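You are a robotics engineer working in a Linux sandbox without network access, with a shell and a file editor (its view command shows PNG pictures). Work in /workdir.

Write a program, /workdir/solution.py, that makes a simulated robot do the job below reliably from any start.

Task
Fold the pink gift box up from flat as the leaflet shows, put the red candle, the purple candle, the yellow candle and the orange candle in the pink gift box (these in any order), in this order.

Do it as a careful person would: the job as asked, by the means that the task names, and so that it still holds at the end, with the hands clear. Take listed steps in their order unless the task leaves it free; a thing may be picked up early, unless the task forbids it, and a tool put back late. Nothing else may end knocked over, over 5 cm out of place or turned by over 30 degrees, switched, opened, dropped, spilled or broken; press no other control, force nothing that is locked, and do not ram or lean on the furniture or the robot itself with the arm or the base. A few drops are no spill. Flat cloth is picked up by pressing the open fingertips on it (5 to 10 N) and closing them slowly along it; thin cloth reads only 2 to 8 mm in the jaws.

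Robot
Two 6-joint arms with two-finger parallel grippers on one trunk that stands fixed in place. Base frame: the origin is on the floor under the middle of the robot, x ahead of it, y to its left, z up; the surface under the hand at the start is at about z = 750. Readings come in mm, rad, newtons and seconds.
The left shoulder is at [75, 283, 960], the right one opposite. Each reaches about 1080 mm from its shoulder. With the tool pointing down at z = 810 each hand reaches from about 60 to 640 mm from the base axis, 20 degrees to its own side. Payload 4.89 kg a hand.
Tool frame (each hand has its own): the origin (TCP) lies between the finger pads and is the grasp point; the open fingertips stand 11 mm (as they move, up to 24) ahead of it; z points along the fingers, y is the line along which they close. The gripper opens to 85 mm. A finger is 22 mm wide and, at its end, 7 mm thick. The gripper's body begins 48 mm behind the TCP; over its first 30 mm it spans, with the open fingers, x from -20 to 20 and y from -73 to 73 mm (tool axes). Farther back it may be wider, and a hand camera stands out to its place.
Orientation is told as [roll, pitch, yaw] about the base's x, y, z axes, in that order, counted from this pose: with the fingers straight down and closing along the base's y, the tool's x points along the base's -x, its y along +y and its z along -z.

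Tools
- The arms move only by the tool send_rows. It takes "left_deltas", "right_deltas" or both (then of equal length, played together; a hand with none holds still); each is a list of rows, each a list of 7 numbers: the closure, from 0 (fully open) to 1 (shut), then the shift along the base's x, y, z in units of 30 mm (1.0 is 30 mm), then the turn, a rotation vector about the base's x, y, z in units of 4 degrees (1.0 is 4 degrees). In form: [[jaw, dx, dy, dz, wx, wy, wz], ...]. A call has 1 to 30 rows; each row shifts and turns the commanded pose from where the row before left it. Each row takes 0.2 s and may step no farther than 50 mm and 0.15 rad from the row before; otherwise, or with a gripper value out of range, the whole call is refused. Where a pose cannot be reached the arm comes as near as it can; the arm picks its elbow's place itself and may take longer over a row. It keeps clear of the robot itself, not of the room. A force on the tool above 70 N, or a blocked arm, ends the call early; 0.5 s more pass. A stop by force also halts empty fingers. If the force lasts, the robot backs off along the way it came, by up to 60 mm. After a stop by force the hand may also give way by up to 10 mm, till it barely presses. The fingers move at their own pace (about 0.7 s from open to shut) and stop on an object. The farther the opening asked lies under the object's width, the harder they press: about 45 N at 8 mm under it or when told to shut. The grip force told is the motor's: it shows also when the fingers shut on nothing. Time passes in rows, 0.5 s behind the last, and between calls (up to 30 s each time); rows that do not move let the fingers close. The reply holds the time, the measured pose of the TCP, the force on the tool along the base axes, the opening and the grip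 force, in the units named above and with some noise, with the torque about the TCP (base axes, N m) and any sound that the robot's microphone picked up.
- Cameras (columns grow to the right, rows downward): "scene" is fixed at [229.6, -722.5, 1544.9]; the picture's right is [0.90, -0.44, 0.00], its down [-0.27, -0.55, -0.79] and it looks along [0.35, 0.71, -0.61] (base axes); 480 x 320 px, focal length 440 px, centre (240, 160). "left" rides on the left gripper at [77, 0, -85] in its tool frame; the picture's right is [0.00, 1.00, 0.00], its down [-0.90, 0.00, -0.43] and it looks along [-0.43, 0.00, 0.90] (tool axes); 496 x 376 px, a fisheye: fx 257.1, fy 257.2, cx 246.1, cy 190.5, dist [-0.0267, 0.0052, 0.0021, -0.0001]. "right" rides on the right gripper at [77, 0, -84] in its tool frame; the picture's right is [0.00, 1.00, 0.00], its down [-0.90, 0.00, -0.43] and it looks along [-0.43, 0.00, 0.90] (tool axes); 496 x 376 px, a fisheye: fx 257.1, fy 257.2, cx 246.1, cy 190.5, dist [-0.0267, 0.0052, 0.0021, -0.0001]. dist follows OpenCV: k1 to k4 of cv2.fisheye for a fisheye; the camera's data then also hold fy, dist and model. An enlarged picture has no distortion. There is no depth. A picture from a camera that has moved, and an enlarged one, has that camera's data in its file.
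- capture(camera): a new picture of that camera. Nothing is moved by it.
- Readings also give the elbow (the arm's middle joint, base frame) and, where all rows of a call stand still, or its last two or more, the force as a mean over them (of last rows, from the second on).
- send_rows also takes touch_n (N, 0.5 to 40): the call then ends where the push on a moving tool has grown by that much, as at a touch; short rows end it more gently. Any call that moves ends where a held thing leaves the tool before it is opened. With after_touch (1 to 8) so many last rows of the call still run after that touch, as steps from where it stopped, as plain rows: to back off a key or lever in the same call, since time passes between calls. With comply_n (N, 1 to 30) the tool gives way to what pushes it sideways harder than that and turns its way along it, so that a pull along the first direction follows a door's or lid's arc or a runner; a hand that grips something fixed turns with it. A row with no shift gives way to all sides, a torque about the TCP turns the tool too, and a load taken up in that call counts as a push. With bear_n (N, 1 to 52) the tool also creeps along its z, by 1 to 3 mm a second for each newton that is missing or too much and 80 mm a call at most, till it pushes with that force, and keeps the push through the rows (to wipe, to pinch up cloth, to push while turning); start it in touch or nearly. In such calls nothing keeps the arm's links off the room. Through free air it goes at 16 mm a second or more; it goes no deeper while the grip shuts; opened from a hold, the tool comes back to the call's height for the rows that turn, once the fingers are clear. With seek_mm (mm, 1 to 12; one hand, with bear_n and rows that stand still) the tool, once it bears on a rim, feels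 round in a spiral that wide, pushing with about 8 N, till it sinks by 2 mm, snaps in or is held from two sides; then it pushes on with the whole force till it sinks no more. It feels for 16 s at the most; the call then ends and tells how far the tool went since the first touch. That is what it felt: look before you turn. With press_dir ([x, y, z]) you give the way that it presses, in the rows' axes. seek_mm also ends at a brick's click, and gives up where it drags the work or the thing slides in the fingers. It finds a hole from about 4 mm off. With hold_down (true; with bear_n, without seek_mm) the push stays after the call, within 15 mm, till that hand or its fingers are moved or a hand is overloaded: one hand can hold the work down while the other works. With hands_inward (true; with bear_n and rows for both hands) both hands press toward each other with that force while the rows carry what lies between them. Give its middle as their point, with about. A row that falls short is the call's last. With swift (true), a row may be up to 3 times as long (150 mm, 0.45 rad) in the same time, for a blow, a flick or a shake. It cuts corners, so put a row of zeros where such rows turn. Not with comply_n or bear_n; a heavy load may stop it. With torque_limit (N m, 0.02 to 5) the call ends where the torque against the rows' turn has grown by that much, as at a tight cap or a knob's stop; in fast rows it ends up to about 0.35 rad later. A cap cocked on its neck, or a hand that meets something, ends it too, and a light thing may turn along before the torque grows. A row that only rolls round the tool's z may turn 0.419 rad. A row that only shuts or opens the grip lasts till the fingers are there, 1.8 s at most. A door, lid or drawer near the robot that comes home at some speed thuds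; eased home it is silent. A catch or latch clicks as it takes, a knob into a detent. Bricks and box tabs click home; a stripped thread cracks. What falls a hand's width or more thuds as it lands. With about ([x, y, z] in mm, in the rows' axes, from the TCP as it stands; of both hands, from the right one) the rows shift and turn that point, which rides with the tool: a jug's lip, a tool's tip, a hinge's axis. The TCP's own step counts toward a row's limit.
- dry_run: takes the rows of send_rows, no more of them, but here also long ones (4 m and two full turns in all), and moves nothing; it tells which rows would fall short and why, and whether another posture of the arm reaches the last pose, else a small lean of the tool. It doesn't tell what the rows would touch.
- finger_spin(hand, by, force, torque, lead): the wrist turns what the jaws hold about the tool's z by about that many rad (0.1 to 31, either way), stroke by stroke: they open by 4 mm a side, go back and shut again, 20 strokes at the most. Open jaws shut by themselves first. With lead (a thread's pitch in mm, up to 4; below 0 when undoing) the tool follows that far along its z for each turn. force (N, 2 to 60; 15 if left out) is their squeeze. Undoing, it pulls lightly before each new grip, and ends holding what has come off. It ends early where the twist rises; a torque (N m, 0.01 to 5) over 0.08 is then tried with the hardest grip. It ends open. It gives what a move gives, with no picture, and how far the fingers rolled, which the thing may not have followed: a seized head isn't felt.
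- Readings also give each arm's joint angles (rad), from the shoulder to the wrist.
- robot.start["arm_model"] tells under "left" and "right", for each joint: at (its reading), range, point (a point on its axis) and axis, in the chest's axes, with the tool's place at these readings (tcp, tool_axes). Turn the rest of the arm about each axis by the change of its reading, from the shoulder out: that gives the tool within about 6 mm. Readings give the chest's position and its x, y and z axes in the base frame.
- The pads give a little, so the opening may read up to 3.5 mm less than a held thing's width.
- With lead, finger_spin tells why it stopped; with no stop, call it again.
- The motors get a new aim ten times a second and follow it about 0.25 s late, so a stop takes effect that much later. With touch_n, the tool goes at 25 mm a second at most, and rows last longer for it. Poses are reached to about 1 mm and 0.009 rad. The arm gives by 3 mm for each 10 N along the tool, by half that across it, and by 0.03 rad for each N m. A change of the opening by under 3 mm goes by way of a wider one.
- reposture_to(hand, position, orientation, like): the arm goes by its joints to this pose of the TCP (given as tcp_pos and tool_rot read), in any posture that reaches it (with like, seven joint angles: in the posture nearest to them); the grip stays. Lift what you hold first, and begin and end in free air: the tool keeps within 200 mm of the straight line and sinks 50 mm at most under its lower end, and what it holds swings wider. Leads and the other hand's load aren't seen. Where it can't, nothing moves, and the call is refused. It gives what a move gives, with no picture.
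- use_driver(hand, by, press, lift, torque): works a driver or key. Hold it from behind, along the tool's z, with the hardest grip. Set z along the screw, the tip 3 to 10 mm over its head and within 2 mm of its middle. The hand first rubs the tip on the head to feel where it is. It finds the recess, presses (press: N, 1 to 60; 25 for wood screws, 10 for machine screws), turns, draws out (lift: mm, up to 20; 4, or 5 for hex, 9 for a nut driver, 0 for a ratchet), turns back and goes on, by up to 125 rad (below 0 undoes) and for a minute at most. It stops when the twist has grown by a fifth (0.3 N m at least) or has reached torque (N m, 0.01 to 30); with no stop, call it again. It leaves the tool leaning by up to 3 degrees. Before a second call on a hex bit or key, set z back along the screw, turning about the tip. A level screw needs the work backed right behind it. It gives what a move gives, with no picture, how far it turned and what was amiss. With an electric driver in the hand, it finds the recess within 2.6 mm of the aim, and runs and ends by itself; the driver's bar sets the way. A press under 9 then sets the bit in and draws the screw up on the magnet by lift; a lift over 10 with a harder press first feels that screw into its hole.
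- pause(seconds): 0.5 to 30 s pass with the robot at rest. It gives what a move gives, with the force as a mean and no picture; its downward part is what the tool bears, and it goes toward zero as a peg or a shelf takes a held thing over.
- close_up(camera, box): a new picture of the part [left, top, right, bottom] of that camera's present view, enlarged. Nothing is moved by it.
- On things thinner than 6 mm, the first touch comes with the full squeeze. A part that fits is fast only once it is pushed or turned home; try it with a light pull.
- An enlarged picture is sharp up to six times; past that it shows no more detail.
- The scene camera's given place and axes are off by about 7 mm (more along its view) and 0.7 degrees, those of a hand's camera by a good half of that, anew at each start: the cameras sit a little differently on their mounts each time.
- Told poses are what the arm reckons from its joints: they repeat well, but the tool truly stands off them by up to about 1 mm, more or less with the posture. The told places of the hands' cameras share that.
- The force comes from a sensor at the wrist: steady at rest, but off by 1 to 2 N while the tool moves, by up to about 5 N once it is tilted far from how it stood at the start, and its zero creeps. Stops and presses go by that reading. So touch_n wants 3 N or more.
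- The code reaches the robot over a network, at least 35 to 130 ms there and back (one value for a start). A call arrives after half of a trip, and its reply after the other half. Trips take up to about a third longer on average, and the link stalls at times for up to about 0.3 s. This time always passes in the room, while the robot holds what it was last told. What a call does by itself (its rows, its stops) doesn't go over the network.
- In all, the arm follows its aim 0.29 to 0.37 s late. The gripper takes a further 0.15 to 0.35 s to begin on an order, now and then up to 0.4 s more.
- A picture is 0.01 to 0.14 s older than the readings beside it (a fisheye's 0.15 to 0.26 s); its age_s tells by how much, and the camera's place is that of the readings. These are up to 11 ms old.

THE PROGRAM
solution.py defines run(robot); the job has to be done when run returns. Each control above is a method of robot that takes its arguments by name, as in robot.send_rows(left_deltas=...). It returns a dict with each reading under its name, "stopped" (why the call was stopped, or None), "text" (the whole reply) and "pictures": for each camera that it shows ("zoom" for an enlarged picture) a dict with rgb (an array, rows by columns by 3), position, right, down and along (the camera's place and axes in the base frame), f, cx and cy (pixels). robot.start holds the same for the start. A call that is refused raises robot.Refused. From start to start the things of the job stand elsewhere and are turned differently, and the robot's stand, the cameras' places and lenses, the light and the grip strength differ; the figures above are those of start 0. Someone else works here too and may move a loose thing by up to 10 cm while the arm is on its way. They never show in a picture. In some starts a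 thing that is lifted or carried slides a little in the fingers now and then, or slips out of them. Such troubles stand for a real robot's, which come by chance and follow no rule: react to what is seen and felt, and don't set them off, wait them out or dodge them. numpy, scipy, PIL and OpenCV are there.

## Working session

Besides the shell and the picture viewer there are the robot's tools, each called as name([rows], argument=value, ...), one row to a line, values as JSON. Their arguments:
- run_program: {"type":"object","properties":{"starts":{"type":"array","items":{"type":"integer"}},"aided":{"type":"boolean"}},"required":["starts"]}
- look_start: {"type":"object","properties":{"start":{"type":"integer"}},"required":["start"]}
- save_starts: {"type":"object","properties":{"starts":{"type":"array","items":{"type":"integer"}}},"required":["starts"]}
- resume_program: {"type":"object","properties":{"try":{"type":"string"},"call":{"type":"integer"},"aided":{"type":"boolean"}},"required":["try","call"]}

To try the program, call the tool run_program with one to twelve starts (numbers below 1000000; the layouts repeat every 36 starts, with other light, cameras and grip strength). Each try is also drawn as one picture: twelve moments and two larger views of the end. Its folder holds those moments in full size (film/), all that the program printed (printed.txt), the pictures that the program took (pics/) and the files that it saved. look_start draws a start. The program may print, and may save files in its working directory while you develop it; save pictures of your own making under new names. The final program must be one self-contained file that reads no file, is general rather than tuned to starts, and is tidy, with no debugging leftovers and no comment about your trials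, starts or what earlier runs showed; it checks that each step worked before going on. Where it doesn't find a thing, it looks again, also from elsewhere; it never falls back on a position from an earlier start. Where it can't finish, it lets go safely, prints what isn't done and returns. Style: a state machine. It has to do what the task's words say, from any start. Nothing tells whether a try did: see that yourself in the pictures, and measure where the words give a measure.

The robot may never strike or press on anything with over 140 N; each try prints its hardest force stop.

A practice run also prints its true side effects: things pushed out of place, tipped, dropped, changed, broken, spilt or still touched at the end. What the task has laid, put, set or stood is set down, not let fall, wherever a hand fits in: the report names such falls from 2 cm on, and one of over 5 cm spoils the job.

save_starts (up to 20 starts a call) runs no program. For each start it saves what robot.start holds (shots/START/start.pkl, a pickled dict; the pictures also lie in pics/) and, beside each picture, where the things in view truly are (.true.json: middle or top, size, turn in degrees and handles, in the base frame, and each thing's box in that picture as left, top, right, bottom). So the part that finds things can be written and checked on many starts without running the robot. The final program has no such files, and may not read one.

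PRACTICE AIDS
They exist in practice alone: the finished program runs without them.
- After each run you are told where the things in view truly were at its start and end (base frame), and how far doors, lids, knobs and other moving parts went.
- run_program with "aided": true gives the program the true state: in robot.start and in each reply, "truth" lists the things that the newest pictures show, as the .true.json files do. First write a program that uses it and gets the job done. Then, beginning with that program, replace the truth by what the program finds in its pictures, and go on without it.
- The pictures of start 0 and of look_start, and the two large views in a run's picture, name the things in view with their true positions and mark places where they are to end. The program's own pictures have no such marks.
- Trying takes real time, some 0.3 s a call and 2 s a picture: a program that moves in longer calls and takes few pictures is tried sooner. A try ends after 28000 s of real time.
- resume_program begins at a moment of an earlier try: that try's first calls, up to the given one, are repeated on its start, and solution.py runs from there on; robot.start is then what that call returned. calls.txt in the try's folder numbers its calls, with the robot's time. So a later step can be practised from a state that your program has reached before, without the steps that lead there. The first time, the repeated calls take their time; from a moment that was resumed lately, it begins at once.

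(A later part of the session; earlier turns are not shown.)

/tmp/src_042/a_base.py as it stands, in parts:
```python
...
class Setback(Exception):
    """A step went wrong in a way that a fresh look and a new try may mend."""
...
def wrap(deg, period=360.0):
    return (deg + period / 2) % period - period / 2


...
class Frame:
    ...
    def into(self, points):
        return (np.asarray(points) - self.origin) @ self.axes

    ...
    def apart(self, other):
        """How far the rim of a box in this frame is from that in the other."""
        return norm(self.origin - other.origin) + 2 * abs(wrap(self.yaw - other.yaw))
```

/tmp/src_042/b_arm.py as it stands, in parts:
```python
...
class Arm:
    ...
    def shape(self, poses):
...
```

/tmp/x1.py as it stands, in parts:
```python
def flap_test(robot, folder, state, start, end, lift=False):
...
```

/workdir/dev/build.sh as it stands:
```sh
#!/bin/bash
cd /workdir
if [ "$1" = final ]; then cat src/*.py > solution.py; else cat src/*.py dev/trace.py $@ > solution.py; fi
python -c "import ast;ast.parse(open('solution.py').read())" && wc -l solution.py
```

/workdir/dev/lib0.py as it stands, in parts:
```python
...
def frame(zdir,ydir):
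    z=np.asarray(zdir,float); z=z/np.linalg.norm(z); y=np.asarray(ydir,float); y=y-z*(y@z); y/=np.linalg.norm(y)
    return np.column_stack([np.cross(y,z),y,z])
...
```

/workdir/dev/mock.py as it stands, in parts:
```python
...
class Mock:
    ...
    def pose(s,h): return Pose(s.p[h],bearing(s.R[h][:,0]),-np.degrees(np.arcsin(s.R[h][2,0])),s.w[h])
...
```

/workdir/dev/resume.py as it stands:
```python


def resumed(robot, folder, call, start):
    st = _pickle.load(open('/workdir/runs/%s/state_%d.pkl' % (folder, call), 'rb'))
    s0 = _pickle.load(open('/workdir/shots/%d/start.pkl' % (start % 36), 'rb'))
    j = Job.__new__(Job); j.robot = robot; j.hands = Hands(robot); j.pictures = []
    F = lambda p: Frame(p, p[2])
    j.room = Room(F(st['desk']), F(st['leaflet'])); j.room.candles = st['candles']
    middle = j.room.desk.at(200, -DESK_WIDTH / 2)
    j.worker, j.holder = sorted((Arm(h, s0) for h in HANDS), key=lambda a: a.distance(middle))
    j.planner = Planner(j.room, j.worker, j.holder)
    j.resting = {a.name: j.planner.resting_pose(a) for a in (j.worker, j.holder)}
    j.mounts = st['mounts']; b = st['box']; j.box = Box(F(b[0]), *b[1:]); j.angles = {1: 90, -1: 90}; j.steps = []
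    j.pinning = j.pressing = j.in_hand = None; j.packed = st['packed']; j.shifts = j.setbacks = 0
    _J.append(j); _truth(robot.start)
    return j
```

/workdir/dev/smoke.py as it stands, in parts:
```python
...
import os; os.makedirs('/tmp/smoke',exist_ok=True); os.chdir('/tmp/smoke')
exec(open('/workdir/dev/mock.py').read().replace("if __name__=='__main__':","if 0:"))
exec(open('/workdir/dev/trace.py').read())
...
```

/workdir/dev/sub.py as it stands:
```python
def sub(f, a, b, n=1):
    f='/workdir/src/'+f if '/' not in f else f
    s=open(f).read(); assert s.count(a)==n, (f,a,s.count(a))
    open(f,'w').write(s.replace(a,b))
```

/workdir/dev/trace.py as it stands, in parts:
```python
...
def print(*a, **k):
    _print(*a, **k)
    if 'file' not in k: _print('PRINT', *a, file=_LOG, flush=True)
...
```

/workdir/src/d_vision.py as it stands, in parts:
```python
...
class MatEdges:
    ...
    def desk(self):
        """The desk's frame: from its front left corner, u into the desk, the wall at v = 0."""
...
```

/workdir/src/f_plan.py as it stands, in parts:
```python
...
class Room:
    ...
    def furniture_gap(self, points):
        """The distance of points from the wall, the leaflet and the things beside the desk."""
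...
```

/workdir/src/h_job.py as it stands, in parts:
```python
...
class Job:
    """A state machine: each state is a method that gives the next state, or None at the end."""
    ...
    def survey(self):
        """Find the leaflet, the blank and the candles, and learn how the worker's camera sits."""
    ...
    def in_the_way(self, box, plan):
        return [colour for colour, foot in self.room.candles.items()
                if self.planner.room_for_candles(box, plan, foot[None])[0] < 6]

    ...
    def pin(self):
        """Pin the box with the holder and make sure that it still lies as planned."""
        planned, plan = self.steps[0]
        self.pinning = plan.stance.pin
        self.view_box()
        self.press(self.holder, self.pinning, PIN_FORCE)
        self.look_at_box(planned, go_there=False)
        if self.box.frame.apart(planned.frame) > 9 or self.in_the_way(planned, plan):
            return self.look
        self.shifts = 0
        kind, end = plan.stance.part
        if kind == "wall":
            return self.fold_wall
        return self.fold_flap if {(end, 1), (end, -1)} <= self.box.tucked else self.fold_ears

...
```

resume_program(try="054_start59", call=111, aided=true)

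```text
start 59: the program ran to its end; ended at 344 s after 22 calls; force stops 0; side effects: gift box is still touched; picture: runs/055_start59/film.png
truly, at the start (base frame, mm): pink gift box middle [696.0, -357.0, 751.0], turned -64.0 degrees; red candle middle [815.0, -91.0, 769.0], turned -81.0 degrees; pink gift box inside top [700.0, -356.0, 753.0], turned -64.0 degrees; purple candle middle [966.0, -111.0, 769.0], turned 79.0 degrees; yellow candle middle [483.0, -374.0, 769.0], turned -118.0 degrees; orange candle middle [553.0, -557.0, 769.0], turned -147.0 degrees; pink gift box front wall middle [612.0, -398.0, 751.0], turned to 0.0 degrees (shut 90.0, open 0.0); pink gift box right front ear middle [667.0, -509.0, 751.0], turned to 0.0 degrees (shut 90.0, open 0.0); green t-shirt middle [379.0, -695.0, 781.0], its own corners (two of the hem, then the upper outer ends) [[335.0, -699.0, 752.0], [384.0, -666.0, 751.0], [416.0, -612.0, 751.0], [370.0, -755.0, 751.0]], the middle of its top edge [438.0, -664.0, 769.0], 20% lying open; pink gift box left inner wall middle [617.0, -191.0, 751.0], turned to 0.0 degrees (shut 90.0, open 0.0); pink gift box left front ear middle [560.0, -285.0, 751.0], turned to 0.0 degrees (shut 90.0, open 0.0); pink gift box left wall top middle [629.0, -218.0, 751.0], turned to 0.0 degrees (shut 90.0, open 0.0); pink gift box right outer wall middle [750.0, -470.0, 751.0], turned to 0.0 degrees (shut 90.0, open 0.0); pink gift box right wall top middle [763.0, -497.0, 751.0], turned to 0.0 degrees (shut 90.0, open 0.0); pink gift box left outer wall middle [642.0, -245.0, 751.0], turned to 0.0 degrees (shut 90.0, open 0.0); pink gift box left back ear middle [725.0, -206.0, 751.0], turned to 0.0 degrees (shut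 90.0, open 0.0)
truly, at the end (base frame, mm): pink gift box middle [693.0, -355.0, 751.0], turned -64.0 degrees; red candle middle [815.0, -91.0, 769.0], turned -81.0 degrees; pink gift box inside top [697.0, -353.0, 753.0], turned -64.0 degrees; purple candle middle [966.0, -111.0, 769.0], turned 79.0 degrees; yellow candle middle [483.0, -374.0, 769.0], turned -118.0 degrees; orange candle middle [553.0, -557.0, 769.0], turned -147.0 degrees; pink gift box right wall top middle [735.0, -441.0, 805.0], turned to 87.5 degrees (shut 90.0, open 0.0); pink gift box front wall middle [632.0, -385.0, 778.0], turned to 86.2 degrees (shut 90.0, open 0.0); pink gift box back wall middle [755.0, -325.0, 778.0], turned to 86.2 degrees (shut 90.0, open 0.0); pink gift box right inner wall middle [733.0, -437.0, 779.0], turned to 91.8 degrees (shut 90.0, open 0.0); pink gift box right outer wall middle [736.0, -444.0, 778.0], turned to 89.4 degrees (shut 90.0, open 0.0); pink gift box right front ear middle [700.0, -457.0, 779.0], turned to 89.5 degrees (shut 90.0, open 0.0); pink gift box right back ear middle [770.0, -424.0, 779.0], turned to 89.5 degrees (shut 90.0, open 0.0); pink gift box left outer wall middle [639.0, -243.0, 752.0], turned to 0.1 degrees (shut 90.0, open 0.0); pink gift box left back ear middle [706.0, -211.0, 776.0], turned to -12.5 degrees (shut 90.0, open 0.0); pink gift box left front ear middle [569.0, -280.0, 776.0], turned to -22.0 degrees (shut 90.0, open 0.0)
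truly, parts that move: pink gift box front wall turns from 90 (shut) to 0 (open) degrees: 0 at the start, 0 to 151.1 on the way, 86.2 at the end; pink gift box right front ear turns from 90 (shut) to 0 (open) degrees: 0 at the start, -45.8 to 142.5 on the way, 89.5 at the end; pink gift box left inner wall turns from 90 (shut) to 0 (open) degrees: 0 at the start, 0 to 0 on the way, -0 at the end; pink gift box left front ear turns from 90 (shut) to 0 (open) degrees: 0 at the start, -45.8 to 0 on the way, -22 at the end; pink gift box left wall top turns from 90 (shut) to 0 (open) degrees: 0 at the start, 0 to 0 on the way, -0 at the end; pink gift box right outer wall turns from 90 (shut) to 0 (open) degrees: 0 at the start, 0 to 90.5 on the way, 89.4 at the end; pink gift box right wall top turns from 90 (shut) to 0 (open) degrees: 0 at the start, -0.1 to 99.7 on the way, 87.5 at the end; pink gift box left outer wall turns from 90 (shut) to 0 (open) degrees: 0 at the start, 0 to 0.1 on the way, 0.1 at the end
u(54,74)F2,0 29/52/13 u(26,85)F1,1 49/54/11 u(-10,84)F1,1 72/57/10 hold(-10,84)F1,2 72/57/10 b(36,83)F0,-0 55/39/4 b(90,70)F-0,0 37/31/0 open(97,69)F-0,0 37/31/0 o(60,73)F1,-0 55/37/2 o(28,79)F1,-0 74/41/3 o(1,72)F2,2 90/48/5 o(-7,56)F0,4 90/81/12 o(-12,39)F-2,8 90/100/34 o(-12,15)F-2,3 90/98/55 o(-13,5)F-4,1 89/98/62 end2(-6,80)F-0,-1 89/88/92
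```

```bash
cd /workdir; cat /tmp/x0.py - > /tmp/x1.py <<'EOF'
def run(robot):
    global SIDE
    if robot.start['right_tcp_pos'][1] < -150 and robot.start['right_tcp_pos'][2] < 800:
        SIDE = 'r'; flap_test(robot, '054_start62', 165, 62, 1)
    else:
        SIDE = 'l'; flap_test(robot, '046_start55', 173, 55, -1)
EOF
dev/build.sh dev/resume.py /tmp/x1.py
```

```text
1895 solution.py
```

resume_program(try="054_start62", call=178, aided=true)

```text
start 62: the program ran to its end; ended at 529 s after 23 calls; force stops 0; side effects: gift box is still touched; picture: runs/056_start62/film.png
truly, at the start (base frame, mm): pink gift box middle [798.0, -347.0, 751.0], turned 98.0 degrees; red candle middle [836.0, -84.0, 769.0], turned 93.0 degrees; pink gift box inside top [794.0, -347.0, 753.0], turned 98.0 degrees; purple candle middle [952.0, -96.0, 769.0], turned 148.0 degrees; yellow candle middle [472.0, -493.0, 769.0], turned -108.0 degrees; orange candle middle [559.0, -538.0, 769.0], turned 117.0 degrees; green t-shirt middle [379.0, -695.0, 781.0], its own corners (two of the hem, then the upper outer ends) [[335.0, -699.0, 752.0], [384.0, -666.0, 751.0], [416.0, -612.0, 751.0], [370.0, -755.0, 751.0]], the middle of its top edge [438.0, -664.0, 769.0], 20% lying open; pink gift box right back ear middle [689.0, -237.0, 751.0], turned to 0.0 degrees (shut 90.0, open 0.0); pink gift box right inner wall middle [771.0, -165.0, 751.0], turned to 0.0 degrees (shut 90.0, open 0.0); pink gift box right wall top middle [776.0, -194.0, 751.0], turned to 0.0 degrees (shut 90.0, open 0.0); pink gift box right outer wall middle [780.0, -223.0, 751.0], turned to 0.0 degrees (shut 90.0, open 0.0); pink gift box left back ear middle [726.0, -483.0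, 751.0], turned to 0.0 degrees (shut 90.0, open 0.0); cream ribbon reel middle [769.0, -755.0, 760.0], turned -135.0 degrees; pink gift box back wall middle [706.0, -360.0, 751.0], turned to 0.0 degrees (shut 90.0, open 0.0); pink gift box right front ear middle [871.0, -210.0, 751.0], turned to 0.0 degrees (shut 90.0, open 0.0); pink gift box left inner wall middle [825.0, -529.0, 751.0], turned to 0.0 degrees (shut 90.0, open 0.0)
truly, at the end (base frame, mm): pink gift box middle [789.0, -323.0, 751.0], turned -91.0 degrees; red candle middle [836.0, -84.0, 769.0], turned 93.0 degrees; pink gift box inside top [793.0, -323.0, 753.0], turned -91.0 degrees; purple candle middle [952.0, -96.0, 769.0], turned 148.0 degrees; yellow candle middle [472.0, -493.0, 769.0], turned -108.0 degrees; orange candle middle [559.0, -538.0, 769.0], turned 117.0 degrees; pink gift box right wall top middle [786.0, -418.0, 805.0], turned to 88.5 degrees (shut 90.0, open 0.0); pink gift box left inner wall middle [791.0, -231.0, 779.0], turned to 90.6 degrees (shut 90.0, open 0.0); pink gift box front wall middle [721.0, -321.0, 778.0], turned to 86.1 degrees (shut 90.0, open 0.0); pink gift box left outer wall middle [791.0, -224.0, 778.0], turned to 89.4 degrees (shut 90.0, open 0.0); pink gift box left wall top middle [791.0, -228.0, 805.0], turned to 88.6 degrees (shut 90.0, open 0.0); pink gift box left front ear middle [753.0, -227.0, 779.0], turned to 89.5 degrees (shut 90.0, open 0.0); pink gift box right inner wall middle [787.0, -414.0, 779.0], turned to 90.7 degrees (shut 90.0, open 0.0); pink gift box right outer wall middle [786.0, -421.0, 778.0], turned to 89.4 degrees (shut 90.0, open 0.0); pink gift box back wall middle [856.0, -325.0, 778.0], turned to 89.7 degrees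 (shut 90.0, open 0.0); pink gift box left back ear middle [828.0, -229.0, 777.0], turned to 89.6 degrees (shut 90.0, open 0.0)
truly, parts that move: pink gift box right back ear turns from 90 (shut) to 0 (open) degrees: 0 at the start, -48.3 to 144.1 on the way, 89.6 at the end; pink gift box right inner wall turns from 90 (shut) to 0 (open) degrees: 0 at the start, 0 to 107.7 on the way, 90.7 at the end; pink gift box right wall top turns from 90 (shut) to 0 (open) degrees: 0 at the start, 0 to 99.4 on the way, 88.5 at the end; pink gift box right outer wall turns from 90 (shut) to 0 (open) degrees: 0 at the start, 0 to 90.5 on the way, 89.4 at the end; pink gift box left back ear turns from 90 (shut) to 0 (open) degrees: 0 at the start, -48.3 to 141.8 on the way, 89.6 at the end; pink gift box back wall turns from 90 (shut) to 0 (open) degrees: 0 at the start, 0 to 151.8 on the way, 89.7 at the end; pink gift box right front ear turns from 90 (shut) to 0 (open) degrees: 0 at the start, -27.9 to 143.9 on the way, 89.5 at the end; pink gift box left inner wall turns from 90 (shut) to 0 (open) degrees: 0 at the start, 0 to 109.3 on the way, 90.6 at the end
u(55,76)F2,1 32/47/13 u(27,86)F2,1 52/48/12 u(-9,85)F1,2 76/50/11 hold(-9,85)F1,2 76/50/11 b(36,83)F-0,-0 59/32/3 b(89,70)F0,0 40/27/0 open(96,70)F-0,-0 40/27/0 o(60,74)F1,0 58/32/2 o(28,79)F2,0 78/33/3 o(0,73)F2,1 90/44/6 o(-7,56)F1,4 90/79/9 o(-11,39)F-0,4 90/99/29 o(-12,16)F-1,3 90/99/53 o(-13,7)F-3,3 90/99/58 end2(-6,80)F0,-1 89/88/91
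```

resume_program(try="046_start55", call=185, aided=true)

```text
start 55: the program ran to its end; ended at 534 s after 28 calls; force stops 0; side effects: gift box is still touched; picture: runs/057_start55/film.png
truly, at the start (base frame, mm): pink gift box middle [438.0, 204.0, 751.0], turned 74.0 degrees; red candle middle [400.0, 568.0, 769.0], turned -53.0 degrees; pink gift box inside top [434.0, 205.0, 753.0], turned 74.0 degrees; purple candle middle [499.0, 612.0, 769.0], turned -30.0 degrees; yellow candle middle [560.0, -6.0, 769.0], turned 16.0 degrees; orange candle middle [470.0, 1.0, 769.0], turned 129.0 degrees; pink gift box right back ear middle [384.0, 349.0, 751.0], turned to 0.0 degrees (shut 90.0, open 0.0); pink gift box right inner wall middle [488.0, 382.0, 751.0], turned to 0.0 degrees (shut 90.0, open 0.0); pink gift box right wall top middle [480.0, 353.0, 751.0], turned to 0.0 degrees (shut 90.0, open 0.0); pink gift box right outer wall middle [472.0, 325.0, 751.0], turned to 0.0 degrees (shut 90.0, open 0.0); pink gift box left wall top middle [396.0, 55.0, 751.0], turned to 0.0 degrees (shut 90.0, open 0.0); pink gift box left outer wall middle [404.0, 84.0, 751.0], turned to 0.0 degrees (shut 90.0, open 0.0); pink gift box left inner wall middle [388.0, 27.0, 751.0], turned to 0.0 degrees (shut 90.0, open 0.0); pink gift box left back ear middle [316.0, 110.0, 751.0], turned to 0.0 degrees (shut 90.0, open 0.0); pink gift box left front ear middle [493.0, 60.0, 751.0], turned to 0.0 degrees (shut 90.0, open 0.0); pink gift box back wall middle [349.0, 230.0, 751.0], turned to 0.0 degrees (shut 90.0, open 0.0)
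truly, at the end (base frame, mm): pink gift box middle [449.0, 200.0, 751.0], turned -65.0 degrees; red candle middle [400.0, 568.0, 769.0], turned -53.0 degrees; pink gift box inside top [452.0, 202.0, 753.0], turned -65.0 degrees; purple candle middle [499.0, 612.0, 769.0], turned -30.0 degrees; yellow candle middle [560.0, -6.0, 769.0], turned 16.0 degrees; orange candle middle [499.0, 504.0, 769.0], turned -171.0 degrees; pink gift box left inner wall middle [399.0, 306.0, 808.0], turned to 78.2 degrees (shut 90.0, open 0.0); pink gift box right inner wall middle [488.0, 117.0, 778.0], turned to 86.2 degrees (shut 90.0, open 0.0); pink gift box front wall middle [387.0, 171.0, 778.0], turned to 86.9 degrees (shut 90.0, open 0.0); pink gift box right outer wall middle [491.0, 111.0, 778.0], turned to 89.5 degrees (shut 90.0, open 0.0); pink gift box back wall middle [509.0, 228.0, 778.0], turned to 89.9 degrees (shut 90.0, open 0.0); pink gift box right wall top middle [489.0, 114.0, 804.0], turned to 93.1 degrees (shut 90.0, open 0.0); pink gift box right front ear middle [455.0, 98.0, 778.0], turned to 89.5 degrees (shut 90.0, open 0.0); pink gift box right back ear middle [523.0, 130.0, 777.0], turned to 89.6 degrees (shut 90.0, open 0.0); pink gift box left wall top middle [390.0, 325.0, 791.0], turned to 26.9 degrees (shut 90.0, open 0.0); pink gift box left back ear middle [441.0, 303.0, 777.0], turned to 86.5 degrees (shut 90.0, open 0.0)
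truly, parts that move: pink gift box right back ear turns from 90 (shut) to 0 (open) degrees: 0 at the start, -53.3 to 142.6 on the way, 89.6 at the end; pink gift box right inner wall turns from 90 (shut) to 0 (open) degrees: 0 at the start, 0 to 109.2 on the way, 86.2 at the end; pink gift box right wall top turns from 90 (shut) to 0 (open) degrees: 0 at the start, 0 to 97.8 on the way, 93.1 at the end; pink gift box right outer wall turns from 90 (shut) to 0 (open) degrees: 0 at the start, 0 to 90.5 on the way, 89.5 at the end; pink gift box left wall top turns from 90 (shut) to 0 (open) degrees: 0 at the start, 0 to 57.3 on the way, 26.9 at the end; pink gift box left outer wall turns from 90 (shut) to 0 (open) degrees: 0 at the start, -0.1 to 90.5 on the way, 43.6 at the end; pink gift box left inner wall turns from 90 (shut) to 0 (open) degrees: 0 at the start, 0 to 138.4 on the way, 78.2 at the end; pink gift box left back ear turns from 90 (shut) to 0 (open) degrees: 0 at the start, -53.3 to 144.2 on the way, 86.5 at the end
u(54,75)F3,2 36/17/45 u(27,85)F3,2 56/16/45 u(-9,84)F1,3 81/16/45 hold(-9,84)F1,3 81/16/45 b(36,83)F0,-0 62/7/27 b(89,69)F0,-0 42/6/24 open(97,69)F0,0 42/6/24 o(61,73)F1,0 61/7/26 o(30,79)F2,0 81/8/28 o(2,72)F2,2 90/15/40 o(-7,56)F0,5 90/20/80 o(-11,38)F-3,7 88/16/128 o(-11,14)F-1,0 90/14/137 o(-11,6)F-1,2 90/14/138 end0(-6,80)F0,-0 44/27/78
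```

```bash
cd /workdir; nproc; cat > /tmp/ed.py <<'EOF'
exec(open('/workdir/dev/sub.py').read())
sub('h_job.py','''        if self.box.frame.apart(planned.frame) > 9 or self.in_the_way(planned, plan):
            return self.look
''','''        if self.box.frame.apart(planned.frame) > 9 or self.in_the_way(planned, plan):
            raise Setback("things no longer lie as planned")
''')
EOF
grep -q "things no longer lie" src/h_job.py || python /tmp/ed.py; grep -n "things no longer" src/h_job.py; sed -n '/def fold_flap/,/return self.look/p' src/h_job.py; tail -25 dev/mock.py; for r in runs/04[56]_* runs/054_*; do echo -n "$(grep -A14 'STATE pin' $r/log.txt | grep -c 'STATE look') "; done
```

```text
2
283:            raise Setback("things no longer lie as planned")
    def fold_flap(self):
        """Raise the end wall, roll its inner half over the ears and lock its tabs."""
        stance, hand = self.steps[0][1].stance, self.worker.name
        end, (camera, twist) = stance.part[1], stance.choices[2]
        hinge, clicks = self.box.end_hinge(end), self.hands.clicks
        self.brace()
        self.lift_edge(hinge, camera, FLAP_LIFT)
        upright = flap_upright(hinge, camera)
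        self.stroke(upright[:1], step=15, rest=1)
        self.hands.settle(hand)
        self.stroke(upright[1:], rest=10)
        self.stroke(flap_regrip(hinge, camera, twist), step=10)
        camera += twist
        over = flap_over(hinge, camera)
        self.stroke(over[:1], rest=3)
        self.stroke(over[1:], step=4, rest=1)
        self.lock(hinge, camera)
        for _ in range(3):
            if self.hands.clicks == clicks:
                self.stroke([astride(hinge, -44, HOVER, 60, camera)], rest=2)
                self.stroke([astride(hinge, -44, 30, 60, camera), over[-1]], step=6)
                self.lock(hinge, camera)
        before = self.box
        self.look_at_box(before.with_more(closed=end), before)
        if end not in self.box.closed:
            raise Setback("the end wall did not come up")
        if self.hands.clicks == clicks:
            print("the tabs of an end wall do not click into their slots")
            self.box = before
            return None
        return self.look
        for c,_ in s.box.panels(): poly(s.box.frame.out(c),(230,172,182),8)
        for c,col in zip(CANDLES,((150,45,50),(110,70,135),(180,135,38),(170,92,47))):
            q=P.project(np.array([s.candles[c]+24*heading(a)+z*Z for a in range(0,360,20) for z in (1,33)])); cv2.fillPoly(im,[cv2.convexHull((q*8).astype('i4'))],col,cv2.LINE_AA,3)
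        if camera!='scene':
            for sg in (1,-1):
                w=s.w[camera]/2; z=finger_length(2*w); c=np.array([(11,sg*w,z),(11,sg*(w+13),z),(11,sg*(w+13),-14),(18,sg*65,-64),(20,sg*max(w-22,0),-50),(11,sg*w,-14)]); poly(s.p[camera]+c@s.R[camera].T,(20,20,20),5)
            im[345:]=20
        d['rgb']=im; s.last=im; r=s.reply(); r['pictures']={camera:d}; return r
Hands.load=lambda *a,**k:True
_lab=Job.look_at_box
def lab(self,*g,**k):
    m=self.robot; m.box=g[0].placed(g[0].frame.moved(*np.random.randn(3)*(2,2,1)) if m.states[-2] in('drag','slide') else m.box.frame if abs(wrap(m.box.frame.yaw-g[0].frame.yaw))<90 else m.box.frame.moved(dyaw=180)); return _lab(self,*g,**k)
Job.look_at_box=lab
def wr(name):
    fn=getattr(Job,name)
    def w(self): self.robot.states.append(name); return fn(self)
    w.__name__=name; setattr(Job,name,w)
for n_ in 'survey look search decide clear slide drag pin fold_wall fold_ears fold_flap pack recover finish'.split(): wr(n_)
if __name__=='__main__':
  for n in map(int,sys.argv[1:]):
    m=Mock(n); t=time.time(); np.random.seed(n)
    try: run(m)
    except Exception: traceback.print_exc()
    ab=dict(search='S',clear='C',slide='L',drag='D',pin='p',fold_wall='w',fold_ears='e',fold_flap='f',pack='k',recover='R')
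    print(n,''.join(ab.get(x,'') for x in m.states),'t%.0f calls %d pics %d real %.0f'%(m.t,m.calls,m.pics,time.time()-t),' '.join('%s %d@%s'%(k,*v) for k,v in m.worst.items() if v[0]<(1 if k=='reach' else 15)),flush=True)
0 0 0 2 0 0 0 0 0 0 0 0 0 0 0 0 0 0 0 0 0 75 0 0 0 0 0 0 0 0 
```

```bash
cd /workdir; dev/build.sh; (OMP_NUM_THREADS=1 python dev/mock.py $(seq 0 17) > /tmp/m1.txt 2>&1 &  OMP_NUM_THREADS=1 python dev/mock.py $(seq 18 35) > /tmp/m2.txt 2>&1; wait); cat /tmp/m1.txt /tmp/m2.txt | grep -v "^done"
```

```text
1842 solution.py
Still running in the background as job /tmp/bash_jobs.1000/9b8a931d8271 (pid 8692).
```

```bash
cat /tmp/m1.txt /tmp/m2.txt | grep -v "^done"
```

```text
0 CCpwpwDpefDpefkkkkk t593 calls 223 pics 43 real 95 candle 14@fold_ears
1 CpwpwpefCDpefkkkkk t567 calls 215 pics 41 real 32 room -12@survey
2 CLpwDpwDpefDpefkkkkk t620 calls 227 pics 43 real 37 
3 pwpwCDpefDpefkkkkk t575 calls 212 pics 40 real 50 
4 LpwDpwpefDpefkkkkk t567 calls 207 pics 38 real 32 room 7@survey
5 CpwpwDpefDpefkkkkk t584 calls 214 pics 40 real 58 room -3@survey
6 CCpwpwDDpefDpefkkkkk t609 calls 231 pics 45 real 105 
7 pwDpwpefDpefkkkkk t539 calls 199 pics 37 real 38 room 9@survey
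8 CLpwDpwpefDpefkkkkk t585 calls 217 pics 41 real 48 reach 0@pin
9 pwpwpefDpefkkkkk t535 calls 192 pics 35 real 35 room 10@fold_ears
10 pwpwpefDpefkkkkk t529 calls 191 pics 35 real 36 room 10@survey
11 pwDpwpefDpefkkkkk t541 calls 199 pics 37 real 38 room 14@pack
12 pwDpwpefDpefkkkkk t538 calls 199 pics 37 real 37 
13 pwpwpefDpefkkkkk t519 calls 191 pics 35 real 29 
14 pwDpwpefCDpefkkkkk t576 calls 213 pics 40 real 39 reach 0@pack
15 pwpwpefDpefkkkkk t541 calls 195 pics 35 real 31 room 8@fold_flap
16 pwpwDpefDpefkkkkk t548 calls 199 pics 37 real 47 room 13@fold_flap
17 CpwDpwpefDpefkkkkk t587 calls 214 pics 40 real 41 
18 CCpwpwCDpefDpefkkkkk t612 calls 237 pics 46 real 91 room -4@survey
19 CpwpwpefDpefkkkkk t555 calls 205 pics 38 real 33 reach 0@fold_ears
20 CLpwDpwpefDpefkkkkk t586 calls 218 pics 41 real 37 
21 pwDpwpefDpefkkkkk t537 calls 200 pics 37 real 39 
22 pwDpwDpefDpefkkkkk t582 calls 212 pics 39 real 46 
23 pwpwpefDpefkkkkk t530 calls 192 pics 35 real 29 
24 pwDpwpefDpefkkkkk t542 calls 200 pics 37 real 33 room 1@survey
25 pwpwpefDpefkkkkk t527 calls 191 pics 35 real 28 
26 pwpwpefDpefkkkkk t530 calls 192 pics 35 real 34 
27 CpwDpwpefDpefkkkkk t574 calls 212 pics 40 real 43 
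28 CpwDpwDpefDpefkkkkk t610 calls 226 pics 42 real 69 room -7@survey
29 CLpwpwpefDpefkkkkk t554 calls 209 pics 39 real 37 
30 pwDpwpefDpefkkkkk t536 calls 199 pics 37 real 45 
31 pwpwDpefDpefkkkkk t552 calls 200 pics 37 real 43 
32 pwDpwpefDpefkkkkk t554 calls 201 pics 37 real 42 
33 CLpwDpwDpefDpefkkkkk t611 calls 225 pics 43 real 41 candle 13@fold_flap
34 CpwpwCDpefDpefkkkkk t588 calls 224 pics 43 real 52 room 10@fold_wall
35 pwpwpefDpefkkkkk t538 calls 191 pics 35 real 36 room 7@survey
```

```bash
cd /workdir; sed -n 1,45p dev/mock.py | cut -c1-260
```

```text
"""Kinematic stand-in for the robot: shakes out logic and planning errors on all layouts."""
exec(open('/workdir/dev/common.py').read())
import traceback
D=pickle.load(open('/workdir/dev/rooms.pkl','rb'))
class Mock:
    class Refused(Exception): pass
    def __init__(s,n):
        s.start,T=load(n); s.desk=Frame(*D[n][:2]); s.leaf=Frame(*D[n][2:]); bt=T['pink gift box']
        s.box=Box(Frame(bt['centre'],bt['yaw']),frozenset(),frozenset(),frozenset())
        s.candles={c:np.array([*T[c+' candle']['centre'][:2],TABLE]) for c in CANDLES}
        s.p={h:np.array(s.start[h+'_tcp_pos'],float) for h in HANDS}; s.R={h:Rotation.from_euler('xyz',s.start[h+'_tool_rot']).as_matrix()@np.diag([-1,1,-1.]) for h in HANDS}
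        s.w=dict.fromkeys(HANDS,85.); s.held={}; s.t=0; s.calls=0; s.pics=0; s.arms={h:Arm(h,s.start) for h in HANDS}; s.room=Room(s.desk,s.leaf); s.worst={}; s.states=[]
    def pose(s,h): return Pose(s.p[h],bearing(s.R[h][:,0]),-np.degrees(np.arcsin(s.R[h][2,0])),s.w[h])
    def reply(s,stop=None):
        r=dict(clock=s.t,stopped=stop,text='',heard='click',pictures={})
        for h in HANDS: r.update({h+'_tcp_pos':s.p[h].copy(),h+'_tool_rot':Rotation.from_matrix(s.R[h]@np.diag([-1,1,-1.])).as_euler('xyz'),h+'_gripper_width':s.w[h],h+'_ft_force':[0,0,0]})
        return r
    def note(s,k,v):
        if v<s.worst.get(k,(1e9,))[0]: s.worst[k]=(round(float(v)),s.states[-1])
    def send_rows(s,touch_n=None,**k):
        (key,rows),=k.items(); h=key.split('_')[0]; assert 1<=len(rows)<=30; s.calls+=1; s.t+=.65; poses=[]; stop=None
        for r in rows:
            r=np.array(r); assert 0<=r[0]<=1 and norm(r[1:4])*30<=50 and norm(r[4:])*4<=8.59,r
            s.p[h]=s.p[h]+r[1:4]*30; s.R[h]=rotation(r[4:]*4)@s.R[h]; w=85*(1-r[0]); s.t+=max(.2,norm(r[1:4])*30/25 if touch_n else 0)
            g=s.p[h]+9.5*s.R[h][:,2]-24*Z
            if w<40 and h not in s.held and s.w[h]>50:
                for c,f in s.candles.items():
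                    if norm(g-f)<12: s.held[h]=(c,f-g)
            if h in s.held:
                if w>50: del s.held[h]
                else: w=47.5; s.candles[s.held[h][0]]=g+s.held[h][1]
            s.w[h]=max(w,2.); poses.append(s.pose(h))
            if touch_n and h in s.held and s.candles[s.held[h][0]][2]<TABLE: stop='touch'; break
        o='left' if h=='right' else 'right'; sh=s.arms[h].shape(poses)
        s.note('arms',shape_gap(sh,s.arms[o].shape([s.pose(o)])).min()); s.note('room',(s.room.furniture_gap(sh.centres)-sh.radii).min()); s.note('reach',sh.reachable.min())
        for c,f in s.candles.items():
            if c!=s.held.get(h,[0])[0] and s.w[h]<45: s.note('candle',(candle_gap(sh.centres,f)-sh.radii).min())
        return s.reply(stop)
    def pause(s,seconds): s.t+=seconds; return s.reply()
    def capture(s,camera):
        s.pics+=1; d=dict(s.start['pictures'][camera])
        if camera!='scene':
            R=s.R[camera]; d.update(position=s.p[camera]+R@[77,0,-85],right=R[:,1],down=R@[-cos(25.5),0,-sin(25.5)],along=R@[-sin(25.5),0,cos(25.5)])
        P=Picture(d); im=np.zeros_like(d['rgb']); im[:]=(175,160,140)
        def poly(c,col,n=30):
```

```bash
cd /workdir; cat > /tmp/sv.py <<'EOF'
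exec(open('/workdir/dev/mock.py').read().replace("if __name__=='__main__':","if 0:"))
for n in map(int,sys.argv[1:]):
    m=Mock(n); m.states=['survey']; j=Job(m)
    est=j.room.leaflet; 
    print(n,'desk err',m.desk.into(j.room.desk.origin)[:2],'%.1f'%wrap(j.room.desk.yaw-m.desk.yaw),'leaf err',m.leaf.into(est.origin)[:2],'%.1f'%wrap(est.yaw-m.leaf.yaw),end=' ')
    log=[]
    sr=m.send_rows
    def send(**k):
        (key,rows),=[(a,b) for a,b in k.items() if 'deltas' in a]; h=key.split('_')[0]
        for r in rows:
            out=sr(**{key:[r]}); sh=m.arms[h].shape([m.pose(h)]); g=(m.room.furniture_gap(sh.centres)-sh.radii)[0]; i=g.argmin()
            log.append((round(g[i]),len(log),h,int(i),m.desk.into(sh.centres[0,i]).round().tolist(),m.leaf.into(sh.centres[0,i]).round().tolist()))
        return out
    m.send_rows=send; j.survey(); print(min(log),len(log))
EOF
OMP_NUM_THREADS=1 python /tmp/sv.py 1 5 18 24 28 4 35 7 10
```

```text
1 desk err [0. 0.] 0.0 leaf err [0. 0.] 0.0 (-12, 0, 'left', 25, [-224.0, -34.0, 489.0], [-721.0, 285.0, 489.0]) 60
5 desk err [0. 0.] 0.0 leaf err [0. 0.] 0.0 (-3, 19, 'left', 25, [-77.0, -43.0, 490.0], [-444.0, 311.0, 490.0]) 64
18 desk err [0. 0.] 0.0 leaf err [0. 0.] 0.0 (-4, 19, 'left', 25, [-171.0, -42.0, 478.0], [-622.0, 216.0, 478.0]) 64
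24 desk err [0. 0.] 0.0 leaf err [0. 0.] 0.0 (1, 0, 'left', 5, [-694.0, -20.0, 403.0], [-1033.0, 434.0, 403.0]) 57
28 desk err [0. 0.] 0.0 leaf err [0. 0.] 0.0 (-7, 21, 'left', 25, [-215.0, -39.0, 562.0], [-581.0, 445.0, 562.0]) 66
4 desk err [0. 0.] 0.0 leaf err [0. 0.] 0.0 (7, 0, 'left', 25, [-330.0, -53.0, 535.0], [-843.0, -41.0, 535.0]) 54
35 desk err [0. 0.] 0.0 leaf err [0. 0.] 0.0 (7, 19, 'left', 25, [-192.0, -53.0, 518.0], [-642.0, 169.0, 518.0]) 64
7 desk err [0. 0.] 0.0 leaf err [0. 0.] 0.0 (9, 0, 'left', 25, [-292.0, -55.0, 557.0], [-747.0, 220.0, 557.0]) 52
10 desk err [0. 0.] 0.0 leaf err [0. 0.] 0.0 (10, 19, 'left', 25, [-193.0, -56.0, 557.0], [-585.0, 393.0, 557.0]) 64
```

```bash
cd /workdir && wc -l src/* && cat dev/build.sh && cat src/a_base.py src/b_arm.py
```

```text
  112 src/a_base.py
  123 src/b_arm.py
   85 src/c_box.py
  302 src/d_vision.py
   88 src/e_paths.py
  408 src/f_plan.py
   99 src/g_hands.py
  540 src/h_job.py
 1757 total
#!/bin/bash
cd /workdir
if [ "$1" = final ]; then cat src/*.py > solution.py; else cat src/*.py dev/trace.py $@ > solution.py; fi
python -c "import ast;ast.parse(open('solution.py').read())" && wc -l solution.py
"""Fold the pink gift box from flat and put the four candles into it.

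One hand, the holder, pins the box to the table while the other, the worker,
folds it.  Lengths are in mm, angles in degrees, forces in N.  The box's frame
has u along the long walls, v across them and z up from the table.
"""
from collections import namedtuple
from itertools import product

import cv2
import numpy as np
from scipy.optimize import least_squares
from scipy.spatial.transform import Rotation

TABLE = 750.0
X, Y, Z = np.eye(3)
HANDS = ("left", "right")
SIGNS = (1, -1)

# The blank, measured between the middles of its creases.
CARD = 2.8
HALF_U, HALF_V = 98.3, 66.5
WALL, EAR_U = 53.4, 95.0
STRIP, FLAP = 6.8, 111.2
EAR_OUTLINE = ((0, 1.5), (58, 1.5), (62, 5), (62, 35.5), (37, 49), (0, 51.5))

CANDLES = ("red", "purple", "yellow", "orange")
CANDLE_R, CANDLE_H = 24.0, 39.0
DESK_WIDTH = 740.0
LEAFLET_WIDTH, LEAFLET_LENGTH, LEAFLET_LEAN = 420.0, 297.0, 30.0


class Setback(Exception):
    """A step went wrong in a way that a fresh look and a new try may mend."""


# ------------------------------------------------------------------ geometry

def cos(deg):
    return np.cos(np.radians(deg))


def sin(deg):
    return np.sin(np.radians(deg))


def norm(a):
    return np.linalg.norm(a, axis=-1)


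def heading(deg):
    """The level unit vector at this angle from x."""
    return np.array([cos(deg), sin(deg), 0.0])


def bearing(a):
    return float(np.degrees(np.arctan2(a[1], a[0])))


def wrap(deg, period=360.0):
    return (deg + period / 2) % period - period / 2


def rotation(vector):
    """The matrix of a rotation vector in degrees."""
    return Rotation.from_rotvec(np.radians(vector)).as_matrix()


def turn_between(start, end):
    """The rotation vector (degrees, base axes) from one orientation to another."""
    return np.degrees(Rotation.from_matrix(end @ start.T).as_rotvec())


def grid(a, b):
    """Points on the table's level for all pairs of two coordinates."""
    u, v = np.meshgrid(a, b, indexing="ij")
    return np.stack([u, v, np.zeros(u.shape)], -1)


def cuboid_gap(points, low, high):
    """The distance of points from an upright cuboid; below zero inside it."""
    beyond = np.maximum(np.subtract(low, points), np.subtract(points, high))
    return norm(np.maximum(beyond, 0)) + np.minimum(beyond.max(-1), 0)


class Frame:
    """A level frame whose origin lies on the table."""

    def __init__(self, point, yaw):
        self.origin = np.array([point[0], point[1], TABLE])
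        self.yaw = float(yaw)
        c, s = cos(yaw), sin(yaw)
        self.axes = np.array([[c, -s, 0.0], [s, c, 0.0], [0.0, 0.0, 1.0]])
        self.u, self.v = self.axes[:, 0], self.axes[:, 1]

    def at(self, u, v=0.0, z=0.0):
        return self.origin + u * self.u + v * self.v + z * Z

    def out(self, local):
        return self.origin + np.asarray(local) @ self.axes.T

    def into(self, points):
        return (np.asarray(points) - self.origin) @ self.axes

    def moved(self, du=0.0, dv=0.0, dyaw=0.0):
        return Frame(self.at(du, dv), self.yaw + dyaw)

    def apart(self, other):
        """How far the rim of a box in this frame is from that in the other."""
        return norm(self.origin - other.origin) + 2 * abs(wrap(self.yaw - other.yaw))


# ------------------------------------------------------------------ the arms

def finger_length(opening):
    """How far the fingertips stand ahead of the TCP at this opening."""
    return np.sqrt(57.5 ** 2 - (opening / 2 - 5.65) ** 2) - 33.0


def tool_axes(camera, lean):
    """Fingers down, the camera at this bearing, the hand leaning toward the camera."""
    c, s, cl, sl = np.broadcast_arrays(cos(camera), sin(camera), cos(lean), sin(lean))
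    rows = ((cl * c, s, -sl * c), (cl * s, -c, -sl * s), (-sl, 0 * c, -cl))
    return np.stack([np.stack(row, -1) for row in rows], -2)


def along_fingers(camera, lean):
    return -sin(lean) * heading(camera) - cos(lean) * Z


class Pose(namedtuple("Pose", "tcp camera lean opening")):
    """A hand's TCP, its camera's bearing, its lean toward the camera and its opening."""

    @property
    def axes(self):
        return tool_axes(self.camera, self.lean)

    @property
    def tip(self):
        return self.tcp + along_fingers(self.camera, self.lean) * finger_length(self.opening)

    def shifted(self, shift):
        return self._replace(tcp=self.tcp + shift)

    def opened(self, opening):
        return self._replace(opening=opening)

    def at_height(self, height):
        """This pose with the fingertips at least so high over the table."""
        return self.shifted(Z * max(0.0, TABLE + height - self.tip[2]))


def fingertips(point, camera, opening=0.0, lean=0.0):
    """The pose that puts the middle between the fingertips at a point."""
    return Pose(point - along_fingers(camera, lean) * finger_length(opening), camera, lean, opening)


def swing(start, end):
    """Poses at even steps from one to another; the camera turns by the bearings' difference."""
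    shift, turn, lean = end.tcp - start.tcp, end.camera - start.camera, end.lean - start.lean
    count = int(max(norm(shift) / 38, np.hypot(turn, lean) / 7.9)) + 1
    return [Pose(start.tcp + s * shift, start.camera + s * turn, start.lean + s * lean, end.opening)
            for s in np.arange(1, count + 1) / count]


Shape = namedtuple("Shape", "centres radii reachable")


def shape_gap(a, b):
    """The clearance between every pose of one shape and every pose of another."""
    p, q = a.centres.reshape(-1, 3), b.centres.reshape(-1, 3)
    squares = (p ** 2).sum(1)[:, None] + (q ** 2).sum(1) - 2 * p @ q.T
    distance = np.sqrt(np.maximum(squares, 0)).reshape(a.centres.shape[:2] + b.centres.shape[:2])
    return ((distance - b.radii).min(3) - a.radii[:, None]).min(1)


class Arm:
    """Where an arm's links are for given poses of its hand, as spheres."""

    UPPER, FORE, SIDE, WRIST, TOOL = 425.0, 392.0, 134.0, 100.0, 242.0
    # On the hand: x, y when shut, y when open, z from the TCP, radius.
    FINGER = ((4, 6, 48.5, 10, 7), (-4, 6, 48.5, 10, 7), (0, 4, 46.5, -8, 11), (0, 15, 57, -28, 14),
              (0, 29, 58, -46, 17), (0, 46, 59, -67, 19), (0, 15, 19, -66, 21))
    BODY = ((0, 0, 0, -95, 30), (0, 0, 0, -125, 40), (0, 0, 0, -160, 42), (0, 0, 0, -200, 42),
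            (-41, 0, 0, -112, 19), (55, 0, 0, -110, 11), (82, 0, 0, -101, 23))

    def __init__(self, name, start):
        self.name = name
        self.base = np.add(start["chest position"], start["arm_model"][name]["point"][0])
        self.inward = 1.0 if name == "right" else -1.0
        finger = np.array(self.FINGER, float)
        self.hand = np.vstack([finger, finger * (1, -1, -1, 1, 1), self.BODY])

    def distance(self, point):
        return norm((point - self.base)[..., :2])

    def home(self, point):
        """The bearing from a point to this arm's base."""
        return bearing(self.base - point)

    def shape(self, poses):
        tcp, camera, lean, opening = map(np.array, zip(*poses))
        axes, opening = tool_axes(camera, lean), opening[:, None] / 85
        x, z = axes[:, :, 0], axes[:, :, 2]
        wrist3 = tcp - self.TOOL * z
        out = wrist3 - self.base
        radius = np.maximum(norm(out[:, :2]), self.SIDE + 1)
        pan = np.arctan2(out[:, 1], out[:, 0]) - self.inward * np.arcsin(self.SIDE / radius)
        ahead = np.column_stack([np.cos(pan), np.sin(pan), 0 * pan])
        inner = self.inward * np.cross(Z, ahead)
        link = self.inward * np.cross(z, inner)
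        link /= norm(link)[:, None]
        wrist2 = wrist3 - self.WRIST * link
        wrist1 = wrist2 - 127 * inner
        far, high = ((wrist1 - self.base) * ahead).sum(1), wrist1[:, 2] - self.base[2]
        span = np.hypot(far, high)
        bend = (self.UPPER ** 2 + span ** 2 - self.FORE ** 2) / (2 * self.UPPER * span)
        lift = (np.arctan2(high, far) + np.arccos(np.clip(bend, -1, 1)))[:, None]
        elbow = self.base + 7 * inner + self.UPPER * (np.cos(lift) * ahead + np.sin(lift) * Z)
        # The last joint cannot turn the camera straight away from the arm.
        reachable = ((span < self.UPPER + self.FORE - 12) & (span > 170) & (far > 110)
                     & ((link * x).sum(1) < cos(12)))
        shoulder = self.base + 138 * inner
        links = [(wrist3 - 12 * z, 44), (wrist2 + 20 * link, 44), (wrist2 - 18 * link, 44),
                 (wrist1 + 45 * inner, 44), (wrist1 - 28 * inner, 46)]
        links += [(wrist1 + s * (elbow - wrist1), 46) for s in np.arange(1, 7) / 7]
        links += [(elbow, 62), (elbow + 70 * inner, 62), (elbow + 145 * inner, 66)]
        links += [(shoulder + s * (elbow + 131 * inner - shoulder), 58) for s in np.arange(5) / 5]
        hx, shut, wide, hz, radii = self.hand.T
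        local = np.stack(np.broadcast_arrays(hx, shut + (wide - shut) * opening, hz), -1)
        centres = np.concatenate([tcp[:, None] + local @ axes.transpose(0, 2, 1),
                                  np.stack([c for c, _ in links], 1)], 1)
        return Shape(centres, np.concatenate([radii, [r for _, r in links]]), reachable)
```

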